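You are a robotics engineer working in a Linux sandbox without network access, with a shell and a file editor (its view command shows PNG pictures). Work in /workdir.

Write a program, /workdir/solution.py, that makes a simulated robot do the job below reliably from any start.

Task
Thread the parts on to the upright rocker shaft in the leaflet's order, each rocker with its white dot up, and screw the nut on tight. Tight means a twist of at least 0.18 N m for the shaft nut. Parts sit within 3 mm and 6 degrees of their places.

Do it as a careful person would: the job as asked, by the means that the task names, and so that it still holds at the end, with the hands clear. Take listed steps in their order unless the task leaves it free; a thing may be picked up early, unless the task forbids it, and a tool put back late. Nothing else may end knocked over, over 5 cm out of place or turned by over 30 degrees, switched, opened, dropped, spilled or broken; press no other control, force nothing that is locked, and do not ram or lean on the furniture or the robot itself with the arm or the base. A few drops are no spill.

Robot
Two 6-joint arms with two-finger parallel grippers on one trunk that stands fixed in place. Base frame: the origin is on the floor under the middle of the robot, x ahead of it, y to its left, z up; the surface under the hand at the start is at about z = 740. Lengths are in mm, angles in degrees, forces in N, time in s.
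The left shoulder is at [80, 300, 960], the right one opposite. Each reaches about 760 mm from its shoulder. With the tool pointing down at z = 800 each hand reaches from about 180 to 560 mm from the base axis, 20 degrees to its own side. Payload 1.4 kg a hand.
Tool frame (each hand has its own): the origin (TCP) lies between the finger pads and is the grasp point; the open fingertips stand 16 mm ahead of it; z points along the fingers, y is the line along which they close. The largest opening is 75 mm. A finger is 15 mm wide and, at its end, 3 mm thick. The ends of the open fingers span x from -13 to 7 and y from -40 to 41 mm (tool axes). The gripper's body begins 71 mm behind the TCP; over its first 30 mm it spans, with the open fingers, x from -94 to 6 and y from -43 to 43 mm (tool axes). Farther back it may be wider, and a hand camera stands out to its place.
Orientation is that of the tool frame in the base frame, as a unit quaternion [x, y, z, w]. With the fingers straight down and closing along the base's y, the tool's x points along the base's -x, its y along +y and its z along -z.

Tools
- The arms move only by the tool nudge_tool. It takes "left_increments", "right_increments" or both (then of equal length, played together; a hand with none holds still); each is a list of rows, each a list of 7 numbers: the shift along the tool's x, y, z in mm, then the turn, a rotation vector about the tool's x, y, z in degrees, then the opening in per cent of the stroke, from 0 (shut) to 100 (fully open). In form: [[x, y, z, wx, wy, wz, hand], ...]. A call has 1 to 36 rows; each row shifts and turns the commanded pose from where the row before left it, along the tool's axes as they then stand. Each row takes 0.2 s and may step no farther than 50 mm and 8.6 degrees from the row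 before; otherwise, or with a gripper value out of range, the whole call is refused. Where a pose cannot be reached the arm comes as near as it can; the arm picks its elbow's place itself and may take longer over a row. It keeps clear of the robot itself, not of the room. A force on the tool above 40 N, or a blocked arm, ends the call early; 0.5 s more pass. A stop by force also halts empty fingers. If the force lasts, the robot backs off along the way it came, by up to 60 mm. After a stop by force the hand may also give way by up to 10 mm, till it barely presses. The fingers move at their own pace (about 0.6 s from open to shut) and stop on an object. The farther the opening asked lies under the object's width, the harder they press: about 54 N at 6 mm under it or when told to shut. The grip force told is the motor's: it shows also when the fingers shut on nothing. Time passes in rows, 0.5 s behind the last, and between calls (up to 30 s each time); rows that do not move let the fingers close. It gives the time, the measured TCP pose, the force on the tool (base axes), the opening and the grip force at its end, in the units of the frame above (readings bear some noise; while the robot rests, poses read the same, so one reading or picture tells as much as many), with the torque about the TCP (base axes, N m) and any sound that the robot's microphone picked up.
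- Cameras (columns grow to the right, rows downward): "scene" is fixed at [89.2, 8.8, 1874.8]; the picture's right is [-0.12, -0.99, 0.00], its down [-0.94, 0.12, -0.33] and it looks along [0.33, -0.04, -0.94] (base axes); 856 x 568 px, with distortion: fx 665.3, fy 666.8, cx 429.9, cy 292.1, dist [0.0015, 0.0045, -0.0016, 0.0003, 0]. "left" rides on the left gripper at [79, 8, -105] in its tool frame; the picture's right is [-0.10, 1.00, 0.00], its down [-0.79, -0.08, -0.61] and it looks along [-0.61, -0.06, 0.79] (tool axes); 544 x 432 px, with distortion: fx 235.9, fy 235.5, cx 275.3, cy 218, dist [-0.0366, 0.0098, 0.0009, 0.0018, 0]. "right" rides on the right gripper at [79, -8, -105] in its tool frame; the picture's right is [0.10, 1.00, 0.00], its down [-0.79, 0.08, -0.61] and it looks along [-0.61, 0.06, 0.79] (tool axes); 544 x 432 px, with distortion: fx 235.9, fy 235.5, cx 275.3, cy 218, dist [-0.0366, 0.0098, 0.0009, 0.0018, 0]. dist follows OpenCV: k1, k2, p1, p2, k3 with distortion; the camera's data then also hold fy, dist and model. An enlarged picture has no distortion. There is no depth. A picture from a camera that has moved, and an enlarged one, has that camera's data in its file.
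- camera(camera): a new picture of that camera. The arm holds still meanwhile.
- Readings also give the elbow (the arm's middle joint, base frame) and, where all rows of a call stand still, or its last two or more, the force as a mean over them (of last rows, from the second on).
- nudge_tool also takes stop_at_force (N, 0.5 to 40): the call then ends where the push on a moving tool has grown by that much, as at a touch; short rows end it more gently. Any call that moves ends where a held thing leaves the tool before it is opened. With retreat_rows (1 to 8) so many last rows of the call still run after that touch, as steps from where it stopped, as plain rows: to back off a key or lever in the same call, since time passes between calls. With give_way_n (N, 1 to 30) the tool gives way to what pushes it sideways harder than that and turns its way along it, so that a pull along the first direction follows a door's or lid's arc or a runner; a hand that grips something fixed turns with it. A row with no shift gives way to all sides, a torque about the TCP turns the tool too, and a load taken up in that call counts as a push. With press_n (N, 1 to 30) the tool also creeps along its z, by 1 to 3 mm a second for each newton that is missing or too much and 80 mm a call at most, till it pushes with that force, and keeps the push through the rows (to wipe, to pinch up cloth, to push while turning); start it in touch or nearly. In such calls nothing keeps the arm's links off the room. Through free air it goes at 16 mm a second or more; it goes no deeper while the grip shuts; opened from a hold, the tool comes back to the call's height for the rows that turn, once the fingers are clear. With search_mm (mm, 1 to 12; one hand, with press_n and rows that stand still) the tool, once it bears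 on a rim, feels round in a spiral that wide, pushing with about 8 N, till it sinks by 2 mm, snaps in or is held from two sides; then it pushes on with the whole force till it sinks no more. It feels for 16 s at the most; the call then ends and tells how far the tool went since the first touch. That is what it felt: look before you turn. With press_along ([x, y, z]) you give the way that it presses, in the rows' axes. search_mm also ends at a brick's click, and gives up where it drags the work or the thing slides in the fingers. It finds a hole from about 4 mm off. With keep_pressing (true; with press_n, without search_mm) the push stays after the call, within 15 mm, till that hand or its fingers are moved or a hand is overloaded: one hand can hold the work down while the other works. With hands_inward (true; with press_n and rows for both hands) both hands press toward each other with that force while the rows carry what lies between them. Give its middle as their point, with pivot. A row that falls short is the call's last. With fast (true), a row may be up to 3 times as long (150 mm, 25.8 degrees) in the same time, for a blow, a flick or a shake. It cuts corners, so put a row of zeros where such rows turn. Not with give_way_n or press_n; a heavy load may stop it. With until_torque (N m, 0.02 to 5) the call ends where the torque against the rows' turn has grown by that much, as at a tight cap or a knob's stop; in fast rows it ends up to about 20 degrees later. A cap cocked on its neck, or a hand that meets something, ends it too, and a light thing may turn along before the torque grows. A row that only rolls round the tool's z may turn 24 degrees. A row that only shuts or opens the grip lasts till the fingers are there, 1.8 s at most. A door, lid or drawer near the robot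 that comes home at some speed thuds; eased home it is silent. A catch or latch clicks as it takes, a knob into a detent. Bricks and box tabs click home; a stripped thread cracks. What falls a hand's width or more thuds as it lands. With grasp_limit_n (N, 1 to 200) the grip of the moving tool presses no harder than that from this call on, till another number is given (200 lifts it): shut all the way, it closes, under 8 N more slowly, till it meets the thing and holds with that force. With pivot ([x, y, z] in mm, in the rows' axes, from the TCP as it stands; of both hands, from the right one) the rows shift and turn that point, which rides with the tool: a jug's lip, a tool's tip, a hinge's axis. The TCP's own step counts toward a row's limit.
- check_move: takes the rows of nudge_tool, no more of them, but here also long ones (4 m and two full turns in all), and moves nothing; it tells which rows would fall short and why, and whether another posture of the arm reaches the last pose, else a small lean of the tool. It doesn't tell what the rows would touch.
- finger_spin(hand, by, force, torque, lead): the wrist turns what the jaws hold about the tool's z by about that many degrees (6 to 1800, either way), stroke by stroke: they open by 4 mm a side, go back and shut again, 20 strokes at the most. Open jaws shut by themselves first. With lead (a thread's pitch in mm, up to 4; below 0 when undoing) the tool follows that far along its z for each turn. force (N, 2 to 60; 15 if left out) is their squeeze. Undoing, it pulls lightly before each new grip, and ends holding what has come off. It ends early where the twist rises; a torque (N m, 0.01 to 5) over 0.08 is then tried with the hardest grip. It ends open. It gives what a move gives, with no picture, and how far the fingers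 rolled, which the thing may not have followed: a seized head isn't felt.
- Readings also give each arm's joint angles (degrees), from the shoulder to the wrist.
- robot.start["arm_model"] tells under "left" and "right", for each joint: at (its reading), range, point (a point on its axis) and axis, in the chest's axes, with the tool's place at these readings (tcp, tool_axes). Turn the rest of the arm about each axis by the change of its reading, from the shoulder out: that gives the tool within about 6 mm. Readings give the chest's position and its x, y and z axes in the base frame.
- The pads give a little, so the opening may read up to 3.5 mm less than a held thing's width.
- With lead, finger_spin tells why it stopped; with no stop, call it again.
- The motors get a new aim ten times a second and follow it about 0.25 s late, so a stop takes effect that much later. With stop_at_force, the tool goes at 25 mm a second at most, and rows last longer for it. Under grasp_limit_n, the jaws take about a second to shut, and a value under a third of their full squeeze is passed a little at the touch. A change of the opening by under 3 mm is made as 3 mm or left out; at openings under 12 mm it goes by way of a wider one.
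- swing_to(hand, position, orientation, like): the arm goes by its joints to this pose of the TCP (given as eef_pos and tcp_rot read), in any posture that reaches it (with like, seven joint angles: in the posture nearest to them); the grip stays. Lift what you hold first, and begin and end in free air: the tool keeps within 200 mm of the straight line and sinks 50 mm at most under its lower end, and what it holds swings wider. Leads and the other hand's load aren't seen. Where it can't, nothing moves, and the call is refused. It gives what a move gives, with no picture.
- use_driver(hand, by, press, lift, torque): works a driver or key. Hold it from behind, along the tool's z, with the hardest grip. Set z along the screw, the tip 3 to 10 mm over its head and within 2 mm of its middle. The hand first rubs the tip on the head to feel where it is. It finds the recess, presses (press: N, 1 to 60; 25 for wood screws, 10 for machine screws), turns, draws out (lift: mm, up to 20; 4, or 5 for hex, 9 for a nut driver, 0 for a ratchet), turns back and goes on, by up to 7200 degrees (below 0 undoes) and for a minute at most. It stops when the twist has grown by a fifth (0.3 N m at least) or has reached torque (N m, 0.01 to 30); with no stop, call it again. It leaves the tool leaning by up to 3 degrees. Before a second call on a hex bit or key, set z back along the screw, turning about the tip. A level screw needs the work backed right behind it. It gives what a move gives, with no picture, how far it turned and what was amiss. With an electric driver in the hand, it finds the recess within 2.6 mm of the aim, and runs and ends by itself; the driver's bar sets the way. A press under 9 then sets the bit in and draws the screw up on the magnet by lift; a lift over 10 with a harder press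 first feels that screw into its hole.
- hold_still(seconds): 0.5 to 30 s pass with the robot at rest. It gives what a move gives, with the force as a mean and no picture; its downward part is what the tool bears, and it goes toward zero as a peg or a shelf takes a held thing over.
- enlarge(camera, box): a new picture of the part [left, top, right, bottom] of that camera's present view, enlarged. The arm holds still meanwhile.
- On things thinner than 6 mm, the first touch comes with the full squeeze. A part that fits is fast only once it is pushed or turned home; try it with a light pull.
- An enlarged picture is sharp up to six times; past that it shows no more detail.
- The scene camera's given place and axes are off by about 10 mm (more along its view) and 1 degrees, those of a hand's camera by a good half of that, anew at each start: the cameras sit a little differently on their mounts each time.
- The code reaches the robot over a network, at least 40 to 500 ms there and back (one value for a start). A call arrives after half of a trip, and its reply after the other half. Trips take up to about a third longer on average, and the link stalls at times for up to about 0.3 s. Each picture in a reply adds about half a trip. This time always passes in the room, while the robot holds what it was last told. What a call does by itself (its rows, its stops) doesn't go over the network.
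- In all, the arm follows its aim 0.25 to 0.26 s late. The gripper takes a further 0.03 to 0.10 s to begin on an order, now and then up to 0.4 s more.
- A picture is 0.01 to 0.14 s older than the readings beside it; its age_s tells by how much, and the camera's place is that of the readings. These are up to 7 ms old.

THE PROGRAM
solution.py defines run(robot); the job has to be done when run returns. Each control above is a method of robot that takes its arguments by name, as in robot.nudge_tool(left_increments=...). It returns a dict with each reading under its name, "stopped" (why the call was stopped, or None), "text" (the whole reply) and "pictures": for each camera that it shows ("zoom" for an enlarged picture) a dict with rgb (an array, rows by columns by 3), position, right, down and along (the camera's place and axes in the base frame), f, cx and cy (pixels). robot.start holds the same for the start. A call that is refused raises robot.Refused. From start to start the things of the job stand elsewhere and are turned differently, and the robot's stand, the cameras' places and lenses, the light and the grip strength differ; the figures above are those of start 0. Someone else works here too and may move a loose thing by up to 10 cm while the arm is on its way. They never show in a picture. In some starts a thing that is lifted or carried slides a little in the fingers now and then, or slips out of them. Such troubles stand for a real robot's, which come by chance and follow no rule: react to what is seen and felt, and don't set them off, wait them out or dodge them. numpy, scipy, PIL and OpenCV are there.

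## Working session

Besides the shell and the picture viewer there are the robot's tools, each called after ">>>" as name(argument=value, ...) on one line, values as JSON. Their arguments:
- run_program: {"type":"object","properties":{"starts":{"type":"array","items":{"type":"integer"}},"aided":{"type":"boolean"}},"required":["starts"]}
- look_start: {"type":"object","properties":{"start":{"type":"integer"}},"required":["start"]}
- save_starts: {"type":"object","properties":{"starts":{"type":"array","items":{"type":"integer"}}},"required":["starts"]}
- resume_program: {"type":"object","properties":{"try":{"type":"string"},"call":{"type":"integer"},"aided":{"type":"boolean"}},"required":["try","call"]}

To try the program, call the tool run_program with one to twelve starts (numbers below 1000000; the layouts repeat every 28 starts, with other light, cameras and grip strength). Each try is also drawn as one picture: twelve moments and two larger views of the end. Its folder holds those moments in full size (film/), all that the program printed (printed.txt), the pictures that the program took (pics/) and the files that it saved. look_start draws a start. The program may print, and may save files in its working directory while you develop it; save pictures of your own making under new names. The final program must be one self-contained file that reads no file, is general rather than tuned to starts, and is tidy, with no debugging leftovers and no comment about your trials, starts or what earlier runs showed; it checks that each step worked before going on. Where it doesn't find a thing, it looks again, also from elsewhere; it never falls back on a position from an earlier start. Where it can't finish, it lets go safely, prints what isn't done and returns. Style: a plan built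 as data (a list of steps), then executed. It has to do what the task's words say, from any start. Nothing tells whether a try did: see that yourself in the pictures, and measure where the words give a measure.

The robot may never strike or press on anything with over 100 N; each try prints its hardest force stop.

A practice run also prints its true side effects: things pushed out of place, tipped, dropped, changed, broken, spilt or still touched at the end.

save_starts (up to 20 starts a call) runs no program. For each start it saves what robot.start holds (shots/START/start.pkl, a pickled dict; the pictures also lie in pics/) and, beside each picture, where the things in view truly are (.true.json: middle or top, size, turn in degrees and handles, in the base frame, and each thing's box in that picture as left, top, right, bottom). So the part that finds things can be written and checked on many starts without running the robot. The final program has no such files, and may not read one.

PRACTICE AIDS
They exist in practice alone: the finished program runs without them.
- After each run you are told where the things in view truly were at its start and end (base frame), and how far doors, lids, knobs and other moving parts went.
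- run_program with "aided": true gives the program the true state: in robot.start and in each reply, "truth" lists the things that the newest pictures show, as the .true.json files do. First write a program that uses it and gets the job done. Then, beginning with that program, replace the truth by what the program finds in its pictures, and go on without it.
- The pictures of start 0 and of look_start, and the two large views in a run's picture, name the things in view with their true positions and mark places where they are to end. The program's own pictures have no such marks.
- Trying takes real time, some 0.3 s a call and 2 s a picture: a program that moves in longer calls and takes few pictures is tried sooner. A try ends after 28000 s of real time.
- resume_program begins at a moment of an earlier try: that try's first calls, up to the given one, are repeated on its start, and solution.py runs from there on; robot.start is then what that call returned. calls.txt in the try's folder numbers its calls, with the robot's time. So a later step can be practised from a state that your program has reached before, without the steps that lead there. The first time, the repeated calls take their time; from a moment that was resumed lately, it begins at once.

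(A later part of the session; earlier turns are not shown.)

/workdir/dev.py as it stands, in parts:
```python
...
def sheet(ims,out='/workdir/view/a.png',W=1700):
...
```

View /workdir/view/a.png

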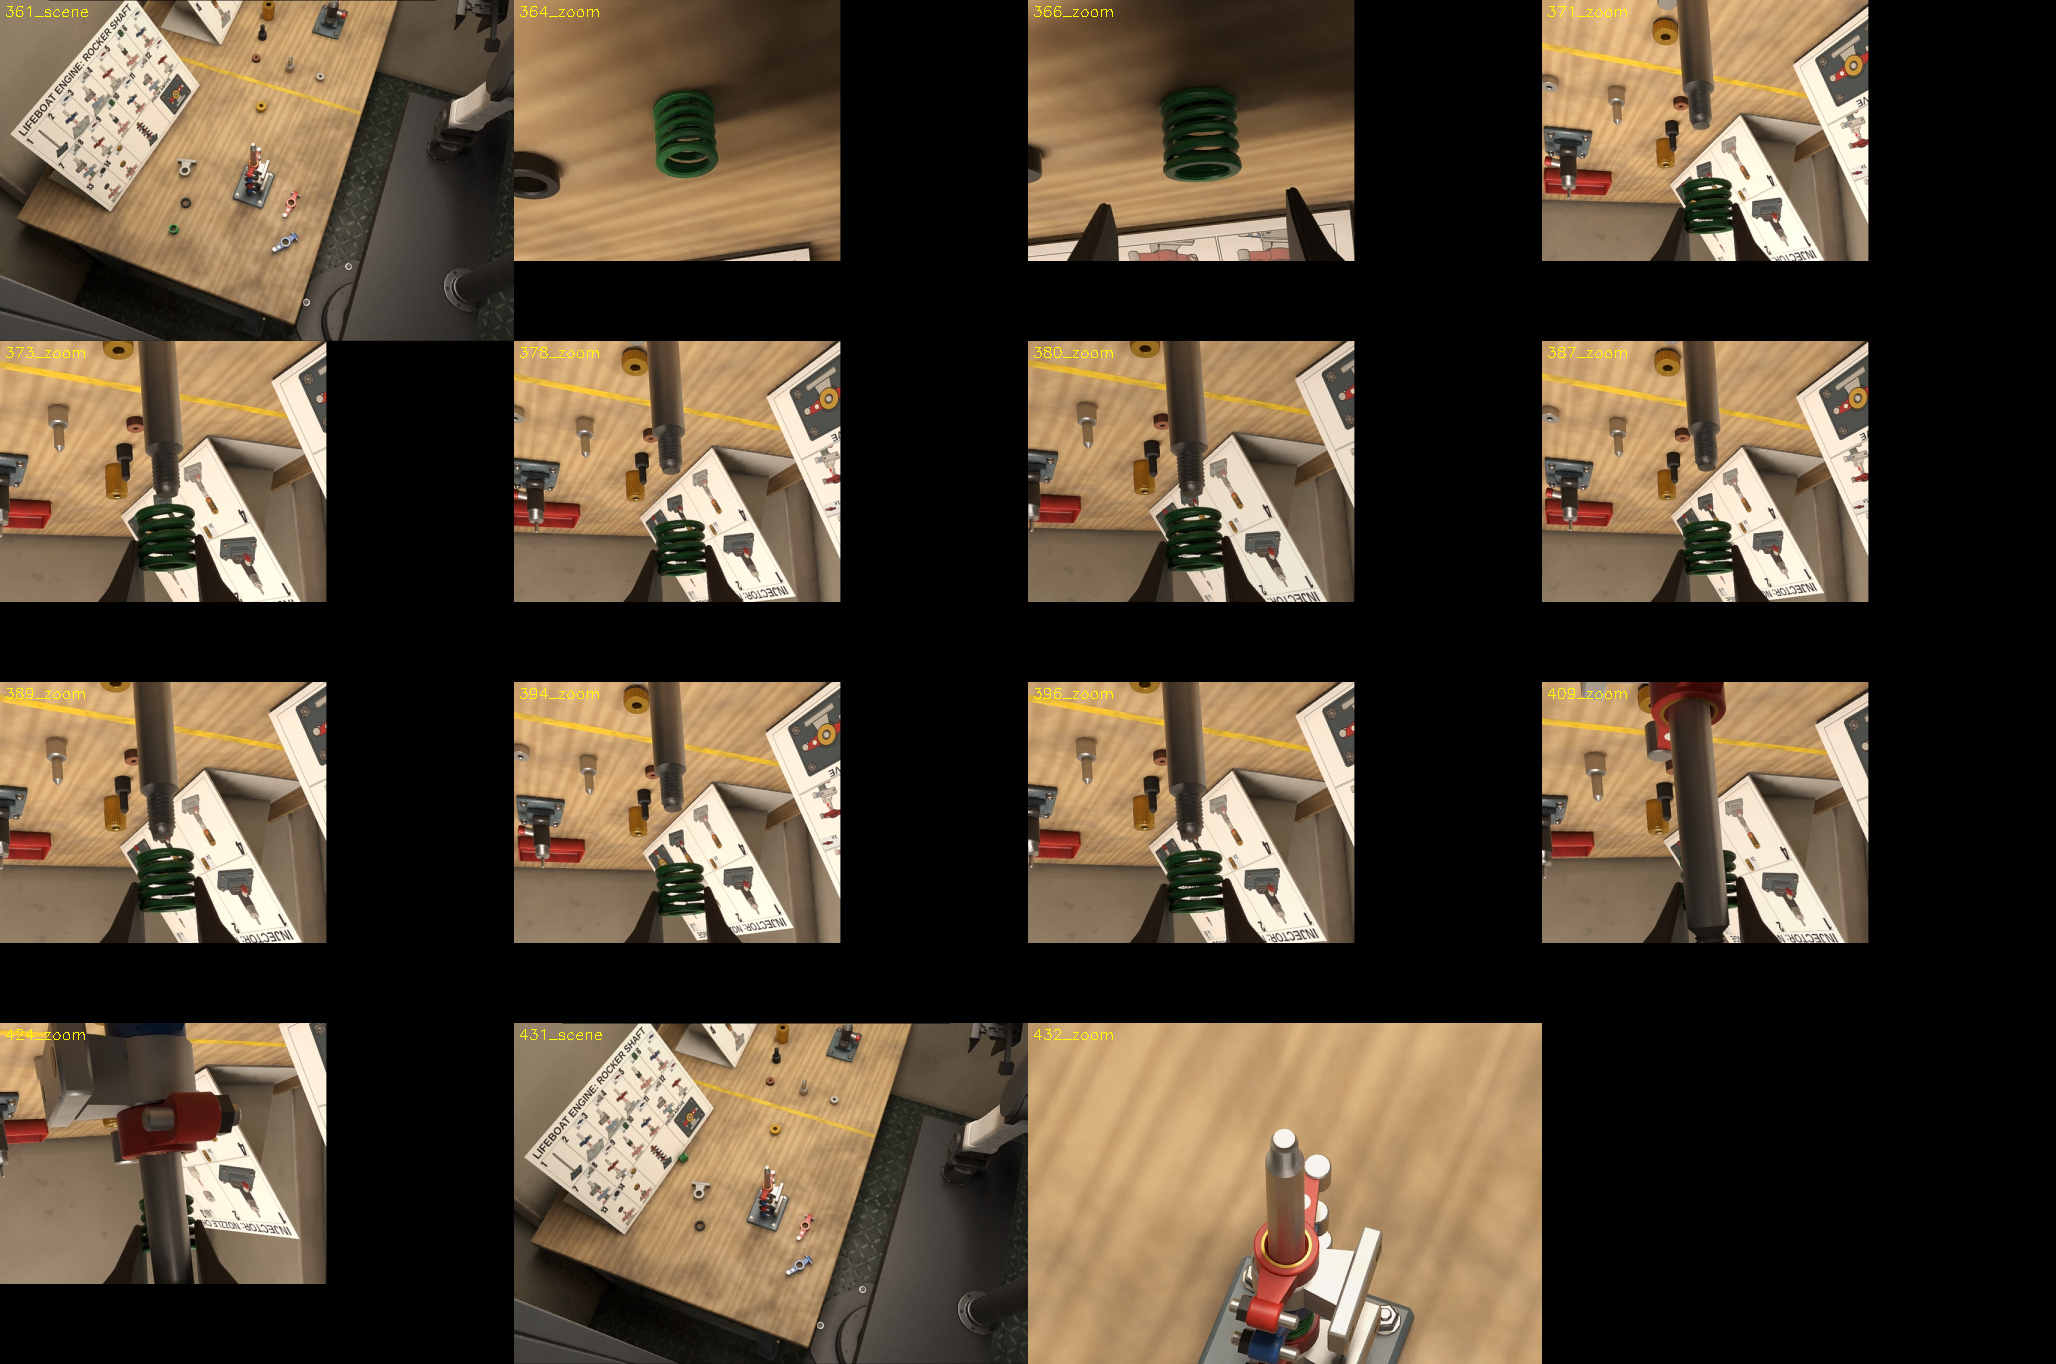

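```bash
cd /workdir && cp solution.py solution_v12.py && ./build.sh dbg && cat lg.sh dev.py && cat src/c_fit.py
```

```text
#!/bin/bash
# compact log: lg.sh RUN from to   (call numbers)
python3 - "$@" <<'PY'
import sys,re,glob
d=glob.glob(f'/workdir/runs/{sys.argv[1]}*')[0]; a,b=(int(x) for x in sys.argv[2:4]); only=len(sys.argv)>4; n=0; out=[]
for l in open(d+'/log.txt'):
    l=l.rstrip(); m=re.match(r'(\d+) ',l)
    if m: n=int(m[1])
    if not a<=n<=b: continue
    if m and (' enlarge ' in l or ' camera ' in l): continue
    l=re.sub(r'\[\s+','[',re.sub(r'\s+',' ',l)).replace(' heard=None','').replace(' stop=None','').replace(' {}','').replace("'grasp_limit_n': ",'N').replace('array','')
    l=re.sub(r' pos\[[^]]*\]','',l).replace(', ',' ').replace('. ',' ').replace('.]',']')
    if l.startswith(' >'):
        if not only: out[-1]+=l
    elif not(only and m and 'stop=' not in l and 'heard' not in l): out.append(l[:200] if not only else f'{n} '+l[:170])
print('\n'.join(out))
PY
import glob,pickle,json,sys,time
for f in sorted(glob.glob('/workdir/src/[a-y]_*.py')): exec(compile(open(f).read(),f,'exec'))
np.set_printoptions(precision=2,suppress=True,linewidth=200)
def draw(pic,solids,T,k=2,screens=(),gamma=.6,crop=True,im=None,col=(0,255,0),pitch=1.0):
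    P,_=outline(solids,carry(inverse(T),pic.frame[:3,3]),pitch,[(s,inverse(T)@f) for s,f in screens]); uv=pic.project(carry(T,P))
    if im is None:
        im=(255*(pic.rgb[:,:,::-1]/255.)**gamma).astype(np.uint8); im=cv2.resize(im,None,fx=k,fy=k,interpolation=cv2.INTER_CUBIC)
    for u,v in uv[pic.shows(uv)]: cv2.circle(im,(int(round((u+.5)*k-.5)),int(round((v+.5)*k-.5))),1 if k>1 else 0,col,-1)
    if crop and pic.shows(uv).any():
        uv=uv[pic.shows(uv)]; a=np.maximum(uv.min(0)-12,0)*k; b=(uv.max(0)+12)*k; im=im[int(a[1]):int(b[1]),int(a[0]):int(b[0])]
    return im
def sheet(ims,out='/workdir/view/a.png',W=1700):
    rows=[[]]
    for im in ims:
        if sum(i.shape[1] for i in rows[-1])+im.shape[1]>W and rows[-1]: rows.append([])
        rows[-1].append(im[:,:W])
    o=[]
    for r in rows:
        H=max(i.shape[0] for i in r); x=np.hstack([np.pad(i,((0,H-i.shape[0]),(0,0),(0,0))) for i in r]); o.append(np.pad(x,((0,0),(0,W-x.shape[1]),(0,0))))
    cv2.imwrite(out,np.vstack(o))
def load(s): return pickle.load(open(f'/workdir/shots/{s}/start.pkl','rb'))
def truth(s,c='scene'): return json.load(open(f'/workdir/shots/{s}/pics/000_{c}.true.json'))['things']
SH={'exhaust rocker':(rocker(36),(3.5,0)),'inlet rocker':(rocker(32),(1.5,0)),'shaft pedestal':(pedestal(),(0,-9)),'end collar':(collar(),(0,0)),'shaft nut':(nut(),(0,0)),'spacer spring':(spring(),(0,0))}
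def tpose(t): return level([*t['centre'][:2],740],t['yaw'])@pose(-np.r_[SH[t['name']][1],0])
def tplate(s):
    if s%28==23: return level([340,-370,740],-135)
    c=[t['centre'] for t in truth(s%28) if t['name']=='new spacer'][0]; return level([c[0]+60,c[1]+370,740],-90)
def shot(path):
    d=json.load(open(path.replace('.png','.json'))); d['rgb']=cv2.imread(path)[:,:,::-1]; return d
def scatter(x,y,c=None,title='',size=(480,300),yr=None):
    x,y=np.array(x,float),np.array(y,float); W,H=size; im=np.full((H,W,3),255,np.uint8); x0,x1=x.min(),x.max()+1e-9; y0,y1=yr or (y.min(),y.max()+1e-9)
    X=lambda v:int(40+(v-x0)/(x1-x0)*(W-50)); Y=lambda v:int(H-20-(v-y0)/(y1-y0)*(H-40))
    for v in np.linspace(y0,y1,7): cv2.line(im,(40,Y(v)),(W,Y(v)),(220,220,220)); cv2.putText(im,f'{v:.1f}',(0,Y(v)+4),0,.38,(0,0,0))
    for v in np.linspace(x0,x1,5): cv2.putText(im,f'{v:.1f}',(X(v)-22,H-4),0,.38,(0,0,0))
    for i in range(len(x)):
        t=0 if c is None else float(np.clip(c[i],-1,1)); cv2.circle(im,(X(x[i]),Y(y[i])),2,(int(128-127*t),int(150*(1-abs(t))),int(128+127*t)),-1)
    cv2.putText(im,title,(50,14),0,.5,(0,0,0)); return im
def _rich(x):
    if isinstance(x,tuple) and x and isinstance(x[0],str) and x[0]=='Part': return Part([k for k in KINDS if k.name==x[1]][int(x[3]) if len(x)>3 else 0],x[2],*x[4:])
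    if isinstance(x,list): return [_rich(y) for y in x]
    return x
def state(run,step):
    import zlib,types
    S=pickle.loads(zlib.decompress(open(glob.glob(f'/workdir/runs/{run}*/state_{step:02d}_*.z')[0],'rb').read()))
    d=load(0); d.setdefault('stopped',None); job=Job(types.SimpleNamespace(start=d))
    for o,s in zip([job,job.bench,*job.arms],S): vars(o).update({k:_rich(v) for k,v in s.items()})
    return job
def pic_files(run):
    import re
    d=glob.glob(f'/workdir/runs/{run}*')[0]
    calls=[int(l.split()[0]) for l in open(d+'/log.txt') if re.match(r'\d+ (camera|enlarge) ',l)]
    fs=sorted(glob.glob(d+'/pics/*.png'),key=lambda f:int(f.split('/')[-1].split('_')[0]))
    return dict(zip(calls[::-1],fs[::-1]))
def scene_pic(run,call,b):
    p=Picture(shot(pic_files(run)[call])); p.frame=b.correction@p.frame; return p
def tilt_of(frame): return np.degrees(np.arccos(np.clip(frame[2,2],-1,1)))

# ---------------------------------------------------------------- fitting shapes to pictures

Fit = namedtuple("Fit", "frame quality doubt")     # quality: the share of the outline that lies on edges


class Picture:
    """A picture without distortion, and the pose of its camera."""

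    def __init__(self, shot, frame=None):
        self.rgb = np.ascontiguousarray(shot["rgb"])
        self.f, self.middle = shot["f"], np.array([shot["cx"], shot["cy"]], float)
        if shot.get("dist") is not None:
            given = np.array([[self.f, 0, shot["cx"]], [0, shot.get("fy", self.f), shot["cy"]], [0, 0, 1]])
            square = given.copy()
            square[1, 1] = self.f
            maps = cv2.initUndistortRectifyMap(given, np.array(shot["dist"], float), None, square,
                                               self.rgb.shape[1::-1], cv2.CV_32FC1)
            self.rgb = cv2.remap(self.rgb, *maps, cv2.INTER_CUBIC, borderMode=cv2.BORDER_REPLICATE)
        self.frame = camera_pose(shot) if frame is None else frame
        self.size = np.array(self.rgb.shape[1::-1])
        self.hidden = np.zeros(self.rgb.shape[:2], np.uint8)
        self._slopes = {}

    def project(self, points):
        local = carry(inverse(self.frame), points)
        return self.f * local[..., :2] / np.maximum(local[..., 2:], 1.0) + self.middle

    def shows(self, pixels, border=2):
        cells = np.clip(pixels, 0, self.size - 1).astype(int)
        inside = ((pixels >= border) & (pixels <= self.size - 1 - border)).all(-1)
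        return inside & (self.hidden[cells[..., 1], cells[..., 0]] == 0)

    def hide(self, corners):
        """Leaves out what lies behind the convex hull of these corners."""
        pixels = np.clip(self.project(corners), -20000, 20000).astype(np.int32)
        cv2.fillConvexPoly(self.hidden, cv2.convexHull(pixels), 1)

    def scale(self, point):
        """Pixels to the millimetre at a point."""
        return self.f / max(carry(inverse(self.frame), point)[2], 20.0)

    def normals(self, points, tangents):
        pixels = self.project(points)
        along = unit(self.project(points + 0.1 * tangents) - pixels)
        return pixels, np.c_[-along[:, 1], along[:, 0]]

    def slopes(self, blur, shrink=1):
        """The colour structure tensor (xx, xy, yy), relative to the local brightness."""
        if (blur, shrink) not in self._slopes:
            image = cv2.GaussianBlur(self.rgb.astype(np.float32), (0, 0), blur * shrink)[::shrink, ::shrink]
            light = cv2.GaussianBlur(image.mean(2), (0, 0), 6)[..., None] + 15
            gx, gy = (cv2.Scharr(image, -1, dx, 1 - dx) / (32 * light) for dx in (1, 0))
            self._slopes[blur, shrink] = np.dstack([(gx * gx).sum(2), (gx * gy).sum(2), (gy * gy).sum(2)])
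        return self._slopes[blur, shrink]

    def grain(self, blur, shrink=1):
        """Edge directions as doubled angles, of length one where an edge is distinct."""
        xx, xy, yy = self.slopes(blur, shrink).transpose(2, 0, 1)
        floor = 3 * np.median(xx + yy) + 0.012 ** 2
        return np.dstack([xx - yy, 2 * xy]) / (xx + yy + floor)[..., None]


def camera_pose(shot):
    axes = np.array([shot["right"], shot["down"], shot["along"]], float).T
    return pose(shot["position"], Rotation.from_matrix(axes).as_matrix())


def sample(image, pixels):
    flat = pixels.reshape(-1, 1, 2).astype(np.float32)
    parts = [cv2.remap(image, flat[i:i + 30000], None, cv2.INTER_LINEAR) for i in range(0, len(flat), 30000)]
    return np.concatenate(parts).reshape(pixels.shape[:-1] + image.shape[2:])


def doubled(normals):
    return np.c_[normals[:, 0] ** 2 - normals[:, 1] ** 2, 2 * normals[:, 0] * normals[:, 1]].astype(np.float32)


def search(picture, solids, guesses, reach, screens=(), detail=2.0, pitch=1.5, keep=1):
    """Slides each guessed pose up to reach mm across the picture; gives the best (score, pose) pairs."""
    eye = picture.frame[:3, 3]
    scale = picture.scale(guesses[0][:3, 3])
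    shrink = max(1, int(round(scale / detail)))
    span = int(np.ceil(reach * scale / shrink))
    field = picture.grain(0.8, shrink) * (picture.hidden[::shrink, ::shrink, None] == 0)
    field = np.pad(field, ((2 * span + 1,) * 2,) * 2 + ((0, 0),))
    limit = np.array(field.shape[1::-1]) - 2 * span - 1
    results, known = [], {}
    for guess in guesses:
        key = tuple((carry(inverse(guess), eye) / norm(eye - guess[:3, 3]) * 6).round())
        if key not in known:
            known[key] = outline(solids, carry(inverse(guess), eye), pitch,
                                 [(s, inverse(guess) @ f) for s, f in screens])
        points, tangents = known[key]
        pixels, normals = picture.normals(carry(guess, points), tangents @ guess[:3, :3].T)
        corners = np.round(pixels / shrink).astype(int) + span + 1
        usable = ((corners >= 0) & (corners <= limit)).all(1)
        total = np.zeros((2 * span + 1,) * 2, np.float32)
        for (u, v), weight in zip(corners[usable], doubled(normals)[usable]):
            total += field[v:v + 2 * span + 1, u:u + 2 * span + 1] @ weight
        v, u = np.unravel_index(total.argmax(), total.shape)
        shift = np.array([u - span, v - span, 0]) * shrink / picture.scale(guess[:3, 3])
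        count = max(picture.shows(pixels).sum(), 0.5 * len(points), 1)
        results.append((total.max() / count, moved(guess, picture.frame[:3, :3] @ shift)))
    return sorted(results, key=lambda result: -result[0])[:keep]


def nearest_edges(picture, pixels, normals, reach):
    """For each pixel the offset along its normal to the likeliest edge, and how distinct that is."""
    offsets = np.arange(-reach - 0.5, reach + 0.6, 0.5)
    tensor = sample(picture.slopes(0.8), pixels[:, None] + offsets[:, None] * normals[:, None])
    nx, ny = normals[:, :1], normals[:, 1:]
    across = np.maximum(tensor[..., 0] * nx * nx + 2 * tensor[..., 1] * nx * ny + tensor[..., 2] * ny * ny, 0)
    whole = tensor[..., 0] + tensor[..., 2]
    strength = np.sqrt(across)
    distinct = np.clip(2 * across - whole, 0, None) / (whole + 0.03 ** 2)
    peak = (strength[:, 1:-1] >= strength[:, :-2]) & (strength[:, 1:-1] > strength[:, 2:])
    merit = peak * distinct[:, 1:-1] * strength[:, 1:-1] ** 0.3 * np.exp(-(offsets[1:-1] / reach) ** 2 * 1.5)
    best, rows = merit.argmax(1) + 1, np.arange(len(pixels))
    window = np.clip(best[:, None] + np.arange(-2, 3), 0, len(offsets) - 1)
    mass = np.clip(strength[rows[:, None], window] - 0.6 * strength[rows, best, None], 0, None) + 1e-9
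    return (mass * offsets[window]).sum(1) / mass.sum(1), distinct[rows, best] * (merit.max(1) > 0)


def least_doubt(picture, frame):
    """What one picture leaves open however sharp it is; that is most along the line of sight."""
    sight = 0.008 * np.r_[frame[:3, 3] - picture.frame[:3, 3], 0, 0, 0]
    return spread(0.25, 0.25, 0.25, 0.3, 0.3, 0.3) + np.outer(sight, sight)


def refine(pictures, solids, start, doubt, screens=(), prior=None, pitch=1.0, reaches=(5, 4, 3, 2.5, 2, 2, 2)):
    """Draws a pose on to the edges in the pictures; doubt is the prior's covariance (3 shifts, 3 turns)."""
    frame, prior = start, start if prior is None else prior
    stiffness = np.linalg.inv(doubt)
    for number, reach in enumerate(reaches):
        if number in (0, 3):
            seen = [outline(solids, carry(inverse(frame), p.frame[:3, 3]), pitch,
                            [(s, inverse(frame) @ f) for s, f in screens]) for p in pictures]
        matrix = stiffness.copy()
        pull = stiffness @ difference(prior, frame)
        hits = count = 0
        for picture, (points, tangents) in zip(pictures, seen):
            points = carry(frame, points)
            pixels, normals = picture.normals(points, tangents @ frame[:3, :3].T)
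            inside = picture.shows(pixels, reach + 1)
            if not inside.any():
                continue
            points, pixels, normals = points[inside], pixels[inside], normals[inside]
            offset, distinct = nearest_edges(picture, pixels, normals, reach)
            local = carry(inverse(picture.frame), points)
            rate = np.c_[normals, -(normals * local[:, :2]).sum(1) / local[:, 2]] * picture.f / local[:, 2:]
            rate = rate @ picture.frame[:3, :3].T
            rate = np.c_[rate, np.radians(np.cross(points - frame[:3, 3], rate))]
            weight = distinct / (1 + (offset / (0.4 * reach)) ** 2) / 2.0 ** 2
            known = (rate.T * weight) @ rate
            soften = np.linalg.inv(np.eye(6) + known @ least_doubt(picture, frame))
            matrix += soften @ known
            pull += soften @ (rate.T * weight) @ offset
            hits += (np.minimum(2 * distinct, 1) * (np.abs(offset) < 1.3)).sum()
            count += len(offset)
        step = np.linalg.solve(matrix, pull)
        frame = moved(frame, step[:3], step[3:])
    return Fit(frame, hits / max(count, 30), np.linalg.inv(matrix))


def surprise(frame, expected, doubt):
    change = difference(frame, expected)
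    return change @ np.linalg.solve(doubt, change)


def locate(picture, solids, prior, doubt, screens=(), tries=24, pitch=1.0):
    """The best fit of a thing that is expected near the prior pose."""
    draws = np.random.default_rng(0).multivariate_normal(np.zeros(6), doubt, tries)
    draws[0] = 0
    view = unit(prior[:3, 3] - picture.frame[:3, 3])
    guesses = [moved(prior, view * (draw[:3] @ view), draw[3:]) for draw in draws]
    reach = 2 + 3 * np.sqrt(np.linalg.eigvalsh(doubt[:3, :3]).max())
    starts = [frame for _, frame in search(picture, solids, guesses, reach, screens, pitch=1.5 * pitch, keep=3)]
    return max((refine([picture], solids, start, doubt, screens, prior, pitch) for start in [prior, *starts]),
               key=lambda fit: fit.quality - 0.008 * min(surprise(fit.frame, prior, doubt), 12))
```

>>> run_program(starts=[1051], aided=true)

```text
start 1051: the program ran to its end; ended at 2090 s after 855 calls; force stops 0; side effects: none; picture: runs/091_start1051/film.png
truly, at the start (base frame, mm): inlet rocker middle [336.0, 3.0, 747.0], turned 55.0 degrees; shaft pedestal middle [634.0, -95.0, 749.0], turned 14.0 degrees; exhaust rocker middle [534.0, -205.0, 747.0], turned 103.0 degrees; spacer spring middle [596.0, 63.0, 750.0], turned 142.0 degrees; inlet rocker middle [352.0, 112.0, 747.0], turned -141.0 degrees; shaft pedestal middle [473.0, -13.0, 749.0], turned -144.0 degrees; exhaust rocker middle [353.0, -93.0, 747.0], turned 84.0 degrees; spacer spring middle [350.0, -309.0, 750.0], turned 75.0 degrees; inlet rocker middle [443.0, 119.0, 747.0], turned 67.0 degrees; shaft pedestal middle [531.0, 68.0, 749.0], turned 14.0 degrees; exhaust rocker middle [431.0, -335.0, 747.0], turned 29.0 degrees; end collar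 middle [598.0, -11.0, 744.0], turned 48.0 degrees; shaft nut middle [517.0, -333.0, 747.0], turned -73.0 degrees; new spacer middle [395.0, -480.0, 746.0], turned 90.0 degrees; new nozzle middle [485.0, -480.0, 767.0], turned 90.0 degrees; rusty spacer middle [585.0, -480.0, 746.0], turned 90.0 degrees
truly, at the end (base frame, mm): inlet rocker middle [455.0, -113.0, 909.0], turned -92.0 degrees; shaft pedestal middle [446.0, -110.0, 925.0], turned -92.0 degrees; exhaust rocker middle [456.0, -114.0, 941.0], turned -92.0 degrees; spacer spring middle [455.0, -110.0, 892.0], turned 110.0 degrees; inlet rocker middle [455.0, -112.0, 777.0], turned -88.0 degrees; shaft pedestal middle [446.0, -110.0, 793.0], turned -90.0 degrees; exhaust rocker middle [456.0, -114.0, 809.0], turned -89.0 degrees; spacer spring middle [455.0, -110.0, 826.0], turned 39.0 degrees; inlet rocker middle [455.0, -113.0, 843.0], turned -91.0 degrees; shaft pedestal middle [446.0, -110.0, 859.0], turned -91.0 degrees; exhaust rocker middle [455.0, -115.0, 875.0], turned -92.0 degrees; end collar middle [455.0, -110.0, 952.0], turned 23.0 degrees; shaft nut middle [455.0, -110.0, 962.0], turned -76.0 degrees; new spacer middle [395.0, -480.0, 746.0], turned 90.0 degrees; right spares cupboard door middle [529.0, 538.0, 920.0], turned to 0.0 degrees (shut 0.0, open 105.0)
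truly, parts that move: right spares cupboard door turns from 0 (shut) to 105 (open) degrees: 0 at the start, 0 to 0 on the way, 0 at the end
[125] thread on a red exhaust rocker: the red exhaust rocker is not where it lay
[411] thread on a spring: the spring does not go on to the shaft
[440] thread on a spring: the spring is not where it lay
[532] thread on a pedestal: the pedestal lies otherwise than it did
[552] thread on a pedestal: the pedestal lies otherwise than it did
[855] cpu 518
```

```bash
cd /workdir && grep -n "STEP" runs/091_start1051/log.txt | head -40; ./lg.sh 091_start1051 370 440
```

```text
1:## STEP 0 clear the scene camera's view at call 0
6:## STEP 1 find the shaft at call 2
79:## STEP 2 calibrate the arms at call 25
125:## STEP 3 find the parts at call 48
126:## STEP 4 make room round the shaft at call 48
128:## STEP 5 thread on a blue inlet rocker at call 49
191:## STEP 6 set the blue inlet rocker in its place at call 81
194:## STEP 7 thread on a pedestal at call 83
266:## STEP 8 set the pedestal in its place at call 119
269:## STEP 9 thread on a red exhaust rocker at call 121
439:## STEP 10 set the red exhaust rocker in its place at call 197
442:## STEP 11 thread on a spring at call 199
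492:## STEP 12 set the spring in its place at call 225
495:## STEP 13 thread on a blue inlet rocker at call 227
566:## STEP 14 set the blue inlet rocker in its place at call 263
569:## STEP 15 thread on a pedestal at call 265
665:## STEP 16 set the pedestal in its place at call 314
668:## STEP 17 thread on a red exhaust rocker at call 316
774:## STEP 18 set the red exhaust rocker in its place at call 370
777:## STEP 19 thread on a spring at call 372
1041:## STEP 20 set the spring in its place at call 491
1044:## STEP 21 thread on a blue inlet rocker at call 493
1107:## STEP 22 set the blue inlet rocker in its place at call 525
1110:## STEP 23 thread on a pedestal at call 527
1347:## STEP 24 set the pedestal in its place at call 640
1350:## STEP 25 thread on a red exhaust rocker at call 642
1454:## STEP 26 set the red exhaust rocker in its place at call 695
1457:## STEP 27 thread on a collar at call 697
1506:## STEP 28 set the collar in its place at call 722
1509:## STEP 29 start the nut on its thread at call 724
1551:## STEP 30 screw the nut on tight at call 745
# best d153 find_on_shaft q0.71 [451.3 -104.7 868.2] yaw -87.4 tilt 0.6
## stack red exhaust rocker [2 1.8] truth [('inl' 777.0 -88.0 0) ('sha' 793.0 -90.0 0) ('exh' 809.0 -88.0 0) ('spa' 826.0 42.0 0) ('inl' 843.0 -88.0 0) ('sha' 859.0 -88.0 0) ('exh' 875.0 -88.0 0)]
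## STEP 18 set the red exhaust rocker in its place at call 370
## STEP 19 thread on a spring at call 372
## choice take spring [589 68] -4 left (345 45 0) m16.8 (15.0 -60.9 -60.9 60.0 0.0) cpu0.1
374 t891.1 left rows1 g64 {N200} o48.6 gf0.1 F[1.0 0.6 -1.0] T[0.03 -0.01 0.01]
375 t899.5 left rows36 g64 o48.6 gf0.1 F[1.0 -1.2 1.4] T[0.01 0.02 0.1]
376 t901.1 left rows4 g64 o48.6 gf0.1 F[-3.8 2.3 0.4] T[-0.05 0.0 0.01] > come_down miss [-2.5 3.6 -2.2 0.4 0.2 -0.2] free 20
# fit d154 see_on_bench q0.72 d [-0.2 2 -0.5 -0 -0.1 0.2]
378 t903.4 left rows6 g64 o48.6 gf0.0 F[0.0 -0.4 1.2] T[0.0 0.05 0.03] > come_down miss [-2.4 0.1 -1.9 0.2 0.6 -0.3] free 57
# fit d155 see_on_bench q0.50 d [0.4 2.2 -0 0.1 0 0 ]
380 t905.2 left rows3 g64 o48.6 gf0.2 F[-1.3 0.4 1.8] T[0.04 0.04 0.05] > come_down miss [-1 0.8 -1 -0.1 0.3 0.1] free 57
381 t906.4 left rows1 g0 {N200} o20.0 gf49.9 F[-1.5 -0.3 2.1] T[0.07 0.08 0.03]
382 t908.8 left rows8 g0 o20.0 gf49.8 F[1.2 0.1 -3.1] T[-0.12 -0.02 0.01] > pick miss [0 0.5 0.1 0.2 -0.3 0.3] free 55
383 t913.1 left rows17 g0 o20.0 gf50.2 F[-1.9 1.8 -0.6] T[-0.02 -0.02 0.04] > mount miss [0.8 1.6 -2.1 0.4 0.3 0.1] free 23
# fit d156 fitted q0.79 d [-0.1 0.3 0.3 1.3 0.6 0 ]
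# fit d157 see_shaft q0.95 d [-1.3 -0.6 -0.2 -0 0.1 0 ]
385 t914.7 left rows2 g0 o20.0 gf50.2 F[4.8 -5.3 1.4] T[0.08 0.01 0.0] > aim_at_tip miss [0.7 -0.8 5.6 -0.7 -0.7 -0.1] free 32
# fit d158 fitted q0.66 d [-0.5 0.8 0.2 0.1 -0.1 -0.1]
# fit d159 see_shaft q0.87 d [0.8 0.1 0.7 -0 0 -0 ]
387 t916.4 left rows2 g0 o20.0 gf50.1 F[4.6 -4.4 1.8] T[0.03 -0.01 0.07] > aim_at_tip miss [0.1 -0.1 -0.4 -0.1 -0.3 0.1] free 32
388 t918.6 left rows7 g0 o20.0 gf50.2 F[3.7 -3.7 3.4] T[0.01 0.05 0.03] > sink miss [-0.7 -0.5 -8.4 0.6 0.8 -0.3] free 33
389 t920.5 left rows6 g0 o20.0 gf50.3 F[0.8 0.2 6.3] T[0.09 0.04 0.03] > sink miss [0.6 1.4 -13.3 1.2 0.8 0.2] free 37
390 t923.1 left rows9 g0 o20.0 gf49.5 F[-4.2 3.9 -2.6] T[-0.04 -0.01 0.02] > mount miss [-0.4 -1.9 -0.9 -0 0.1 -0 ] free 26
# fit d160 fitted q0.70 d [-0.2 0.4 0.2 0.9 0.7 0.1]
# fit d161 see_shaft q0.95 d [0.4 0.7 -0.6 -0 0 -0 ]
392 t924.9 left rows3 g0 o20.0 gf50.1 F[4.6 -4.5 1.1] T[0.05 0.05 -0.02] > aim_at_tip miss [0.5 -0.8 2.2 -0.6 -0.3 -0.1] free 34
# fit d162 fitted q0.67 d [-0.4 0.7 0.1 0.1 0.1 0 ]
# fit d163 see_shaft q0.92 d [-0.4 -0.6 0.6 -0 0 0 ]
394 t926.6 left rows2 g0 o20.0 gf49.8 F[2.6 -1.9 -0.5] T[-0.02 -0.02 -0.02] > aim_at_tip miss [-0.7 0.1 -1.5 0.2 0.3 0 ] free 35
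395 t929.0 left rows8 g0 o20.0 gf50.4 F[5.1 -4.0 5.3] T[0.06 0.02 -0.04] > sink miss [-0 0.6 -8.8 0.5 0.6 0.1] free 35
396 t930.7 left rows5 g0 o20.0 gf49.5 F[1.9 0.3 8.9] T[0.16 0.1 -0.04] > sink miss [-0.3 1.2 -13.7 0.9 0.9 -0 ] free 40
397 t933.3 left rows9 g0 o20.0 gf50.2 F[-3.4 2.5 -2.5] T[-0.04 -0.03 -0.01] > mount miss [-0.2 -0 0.3 0.2 0.3 0 ] free 29
# fit d164 fitted q0.71 d [0.1 -0.2 -0.1 1.6 1.1 -0.3]
# fit d165 see_shaft q0.94 d [-0.8 -0.2 -0.5 -0 0 0 ]
399 t935.2 left rows3 g0 o20.0 gf49.9 F[3.9 -3.9 2.0] T[0.09 0.01 0.01] > aim_at_tip miss [-0.1 -0.4 0.3 0.1 -0.1 -0.1] free 38
# fit d166 fitted q0.64 d [-0.2 0.3 0.1 -0.2 -0.1 -0 ]
# fit d167 see_shaft q0.89 d [0.9 0.4 0.4 -0 0 -0 ]
401 t937.4 left rows5 g0 o20.0 gf49.9 F[-3.2 2.4 -0.4] T[0.02 0.07 0.01] > aim_at_tip miss [0.8 -0.5 2.2 -0.1 -0.3 -0.2] free 39
402 t939.4 left rows6 g0 o20.0 gf49.8 F[1.5 -1.2 3.9] T[0.06 0.08 0.06] > sink miss [-3.9 4 -8.3 1.2 1 -0.1] free 40
403 t940.5 left rows2 g0 o20.0 gf50.1 F[2.3 -2.8 4.7] T[0.09 0.16 0.05] > sink miss [-6.2 7.2 -14.5 2.1 2.1 -0 ] free 43
404 t943.1 left rows9 g0 o20.0 gf50.3 F[-8.2 6.0 -4.5] T[-0.08 -0.04 0.06] > mount miss [-0.1 0.2 -1.2 0.2 0.1 -0 ] free 33
# fit d168 fitted q0.65 d [0.1 -0.1 -0 0.6 0.3 0 ]
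# fit d169 see_shaft q0.92 d [1.2 1.1 -0.8 -0 0 -0 ]
406 t944.8 left rows2 g0 o20.0 gf50.2 F[3.5 -5.0 1.1] T[0.06 0.08 0.04] > aim_at_tip miss [0.1 0.5 0.3 -0.2 -0 -0.1] free 39
# fit d170 fitted q0.68 d [-0.1 0.1 0 -0.5 -0 -0 ]
# fit d171 see_shaft q0.87 d [1.4 0.8 0.2 -0 0 -0 ]
408 t947.1 left rows5 g0 o20.0 gf49.6 F[-2.7 2.1 -1.0] T[-0.01 -0.01 0.03] > aim_at_tip miss [-0.6 0.2 -0.1 0.3 0.3 -0.1] free 39
409 t949.2 left rows7 g0 o20.0 gf50.0 F[0.8 -1.1 6.1] T[0.13 0.0 0.0] > sink miss [-0.3 0.7 -7.6 0.2 0.2 0.1] free 40
410 t950.6 left rows3 g0 o19.8 gf50.9 F[1.2 -0.2 7.6] T[0.19 0.11 0.07] > sink miss [-0.1 0.9 -13.1 0.5 0.5 0.1] free 43
411 t953.2 left rows9 g0 o20.0 gf49.9 F[-3.8 3.0 -1.6] T[-0.02 0.0 0.02] > mount miss [-1.3 0 -1.9 0 -0.1 0.2] free 34
## PRINT thread on a spring: the spring does not go on to the shaft
412 t954.6 left rows3 g0 o19.8 gf50.1 F[-5.5 4.8 -2.5] T[-0.03 0.01 -0.02] > withdraw miss [-0.3 0.5 -0.9 -0 0 0 ] free 31
413 t958.4 left rows15 g0 o19.8 gf49.7 F[0.0 -1.0 2.9] T[0.07 0.07 -0.07] > lay_down miss [-1.3 1.4 -2.7 -0 0.1 0.2] free 31
# fit d172 fitted q0.72 d [-0.7 0.3 -0.3 1.5 3.1 -0.2]
415 t960.9 left rows6 g0 o19.8 gf49.8 F[-0.6 0.7 2.2] T[0.02 0.07 -0.06] > lay_down miss [0.4 1.4 -1 -0 -0 0.2] free 57
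416 t962.5 left rows4 g0 o19.8 gf50.2 F[-2.1 0.1 2.6] T[0.03 0.06 -0.02] > lay_down miss [-0.3 0.2 -1.5 0.1 0.1 0.1] free 56
417 t963.6 left rows1 g64 o47.8 gf0.1 F[-1.5 0.6 3.0] T[0.01 0.04 0.0]
418 t966.0 left rows8 g64 o47.8 gf0.1 F[-0.1 -0.8 -1.2] T[0.02 -0.02 0.04] > lay_down miss [-1.4 -0.5 -1.1 0.1 0.2 -0.1] free 65
419 t974.1 left rows36 g64 o47.8 gf0.0 F[0.7 2.6 0.8] T[0.04 -0.05 0.05] > park miss [-2 -0.7 1.3 -0.2 0.5 0.2] free 19
# fit d173 propped_up q0.64 d [4 4.4 -2 26.3 -15.5 11.4]
## lump [516 -324] ('nut' ([515 -324]) 4 0)
# fit d174 propped_up q0.38 d [3.1 3.1 -0.1 -2 -9.8 2.7]
# fit d175 propped_up q0.30 d [1.8 1.1 -2.1 -4.3 0.6 -2 ]
## lump [634 -100] ('pedestal' ([626 -79]) 15 0)
# fit d176 propped_up q0.32 d [5.4 -2.9 5 6.8 -14.5 6.2]
# fit d177 propped_up q0.32 d [5.5 0.6 2.5 -10.6 -13.1 6.7]
## lump [614 -226] ('red exhaust rocker' ([613 -225]) 98 0)
# fit d178 propped_up q0.34 d [1.5 -3.9 1.4 -8.2 0.9 6.4]
# fit d179 propped_up q0.32 d [-0.2 1.6 -2.5 4 -1.9 -6.7]
## lump [334 6] ('blue inlet rocker' ([332 4]) 56 0)
# fit d180 propped_up q0.35 d [0 -0.1 -0.3 -0.2 -1 -0.4]
## lump [592 66] ('spring' ([591 67]) -12 0)
# fit d181 propped_up q0.19 d [0.1 -0.4 -0 -3.4 -2.4 -0.9]
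## lump [584 -466] None
## lump [592 -4] ('collar' ([592 -5]) 1 0)
## lump [596 -544] None
## lump [398 -474] None
## lump [486 -464] None
# fit d182 propped_up q0.16 d [-0.7 2.3 -3.5 -1.3 -0.5 0.5]
## lump [430 -396] None
# best d183 find_on_shaft q0.51 [450.3 -98.3 879.7] yaw -87.6 tilt 0.6
# best d184 find_on_shaft q0.39 [448.5 -100 888 ] yaw -83.4 tilt 1.4
## stack spring None truth [('inl' 777.0 -88.0 0) ('sha' 793.0 -90.0 0) ('exh' 809.0 -88.0 0) ('spa' 826.0 42.0 0) ('inl' 843.0 -88.0 0) ('sha' 859.0 -88.0 0) ('exh' 875.0 -88.0 0)]
## choice take spring [591 67] -12 right (45 45 0) m16.9 (15.0 -18.4 -18.4 60.0 0.0) cpu0.1
435 t1030.0 right rows1 g64 {N200} o48.4 gf0.1 F[-1.2 2.9 -1.9] T[0.0 0.0 0.01]
436 t1038.4 right rows36 g64 o48.4 gf0.0 F[-4.0 -4.5 0.2] T[0.07 -0.07 -0.01]
437 t1041.2 right rows10 g64 o48.4 gf0.2 F[-5.6 -4.0 0.9] T[0.03 -0.05 0.08] > come_down miss [-1.8 1.2 -0.8 0.1 0.2 0.1] free 19
# fit d185 see_on_bench q0.78 d [2.7 1.6 0 0.1 -0.2 0.1]
439 t1043.5 right rows6 g64 o48.4 gf0.0 F[-3.4 -1.2 1.3] T[-0.06 0.05 -0.02] > come_down miss [1.5 1.4 3 0.4 -0.5 0.2] free 25
# fit d186 see_on_bench q0.39 d [-0.3 -0 -0 0.1 -0.1 0 ]
# fit d187 propped_up q0.55 d [-0.7 1.5 -7.9 0.9 -1.3 -0.4]
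## PRINT thread on a spring: the spring is not where it lay
```

```bash
cd /workdir && cat dbg.py | head -60; grep -n "mount [0-9]" runs/091_start1051/log.txt; sed -n 79,125p runs/091_start1051/log.txt | grep "# fit"; sed -n '/^def spring/,/^def /p;/^def shaft/,/^def /p' src/b_shapes.py; grep -n "^TIP\|^OVER_TIP\|^TABLE\|SHOULDER =" src/*.py
```

```text
# ---- debugging aids (development only)
import pickle, time
np.set_printoptions(precision=2,suppress=True,linewidth=220)
def draw(pic,solids,T,screens=(),im=None,col=(0,255,0),pitch=1.2):
    P,_=outline(solids,carry(inverse(T),pic.frame[:3,3]),pitch,[(s,inverse(T)@f) for s,f in screens]); uv=pic.project(carry(T,P))
    if im is None: im=(255*(pic.rgb[:,:,::-1]/255.)**.65).astype(np.uint8).copy()
    for u,v in uv[pic.shows(uv)]: cv2.circle(im,(int(round(u)),int(round(v))),0,col,-1)
    return im
_n=[0]
def save(im,name):
    _n[0]+=1; cv2.imwrite(f'd{_n[0]:03d}_{name}.png',im)
class Spy:
    def __init__(s,r): s.r=r; s.start=r.start; s.Refused=r.Refused; s.n=0; s.f=open('log.txt','w'); s.rec=[]; s.keys=set(r.start)
    def __getattr__(s,k):
        def call(**kw):
            o=getattr(s.r,k)(**kw); s.n+=1
            if k=='nudge_tool':
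                h='left' if 'left_increments' in kw else 'right'
                s.f.write(f"{s.n} t{o['time']} {h} rows{len(kw[h+'_increments'])} g{kw[h+'_increments'][-1][6]:.0f} { {a:b for a,b in kw.items() if 'incr' not in a} } pos{o[h+'_eef_pos']} o{o[h+'_opening']} gf{o[h+'_gripper_force']} F{o[h+'_contact_force']} T{o[h+'_torque']} heard={o.get('heard')} stop={o['stopped']}\n")
                s.rec.append((s.n,h,kw,{a:b for a,b in o.items() if a not in('pictures','truth')}))
                extra={a:b for a,b in o.items() if a not in s.keys and a not in('heard','stopped','text') and 'mean force' not in a and 'allow a turn' not in a and a!='stops so far' and 'stopped in' not in a}
                if extra: s.f.write(f"# extra {extra}\n")
            else: s.f.write(f"{s.n} {k} {kw}\n")
            if o.get('truth'): s.truth=o['truth']
            s.f.flush(); return o
        return call
def tilt_of(frame): return np.degrees(np.arccos(np.clip(frame[2,2],-1,1)))
83:## mount 0.94 [ 12.71   4.25 -17.23   0.09  -0.42  -0.  ]
89:## mount 0.95 [ 12.7    4.39 -17.23   0.13  -0.42   0.03]
106:## mount 0.99 [-2.22 10.64 -1.36 -0.05  0.07  0.05]
112:## mount 0.99 [-2.22 10.64 -1.36 -0.05  0.07  0.05]
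# fit d031 calibrate q0.78 d [  9.4 -32.   15.2  -4.2  -1.8   0.6] 
# fit d032 calibrate q0.84 d [ 0.3  2.5 -0.8  0.4  0.1  0.2] 
# fit d033 calibrate q0.79 d [-0.9 -0.8  1.3 -0.6  0.1  0. ] 
# fit d034 calibrate q0.82 d [ 1.1 -0.5  1.4 -0.1 -0.   0.1] 
# fit d035 calibrate q0.77 d [ 5.4 10.   5.2  0.5 -1.   2.3] 
# fit d036 calibrate q0.74 d [ 2.2  0.5  1.3  0.3 -0.2 -0. ] 
# fit d037 calibrate q0.71 d [ 4.7 -4.8 -0.5 -0.1 -1.1  0. ] 
# fit d038 calibrate q0.76 d [ 1.8  0.6  1.7  0.1 -0.3  0. ] 
def spring():
    return [Turned([(10.65, 0.4), (10.65, 19.5)], [(7.5, 0.4), (7.5, 19.5)])]


def collar():
def shaft(start=SEAT):
    return [Turned([(6.92, start), (6.92, SHOULDER), (4.7, SHOULDER + 2.4), (4.7, TIP - 2.5), (3.7, TIP)],
                   rims=[(6.92, SHOULDER), (3.7, TIP)])]


def placed(shape, frame):
src/e_room.py:5:TABLE, LINK_RADIUS, WRIST_MOTOR = 740.0, 48.0, 60.0
src/j_plan.py:6:OVER_TIP = TIP + 25
```

```bash
cd /workdir && python3 - <<'E'
import dev,cv2,glob
fs=[glob.glob(f'runs/091_start1051/d{n}_*.jpg')[0] for n in range(154,164)]
dev.sheet([cv2.imread(f) for f in fs],W=1500)
E
```

```text
(no output)
```

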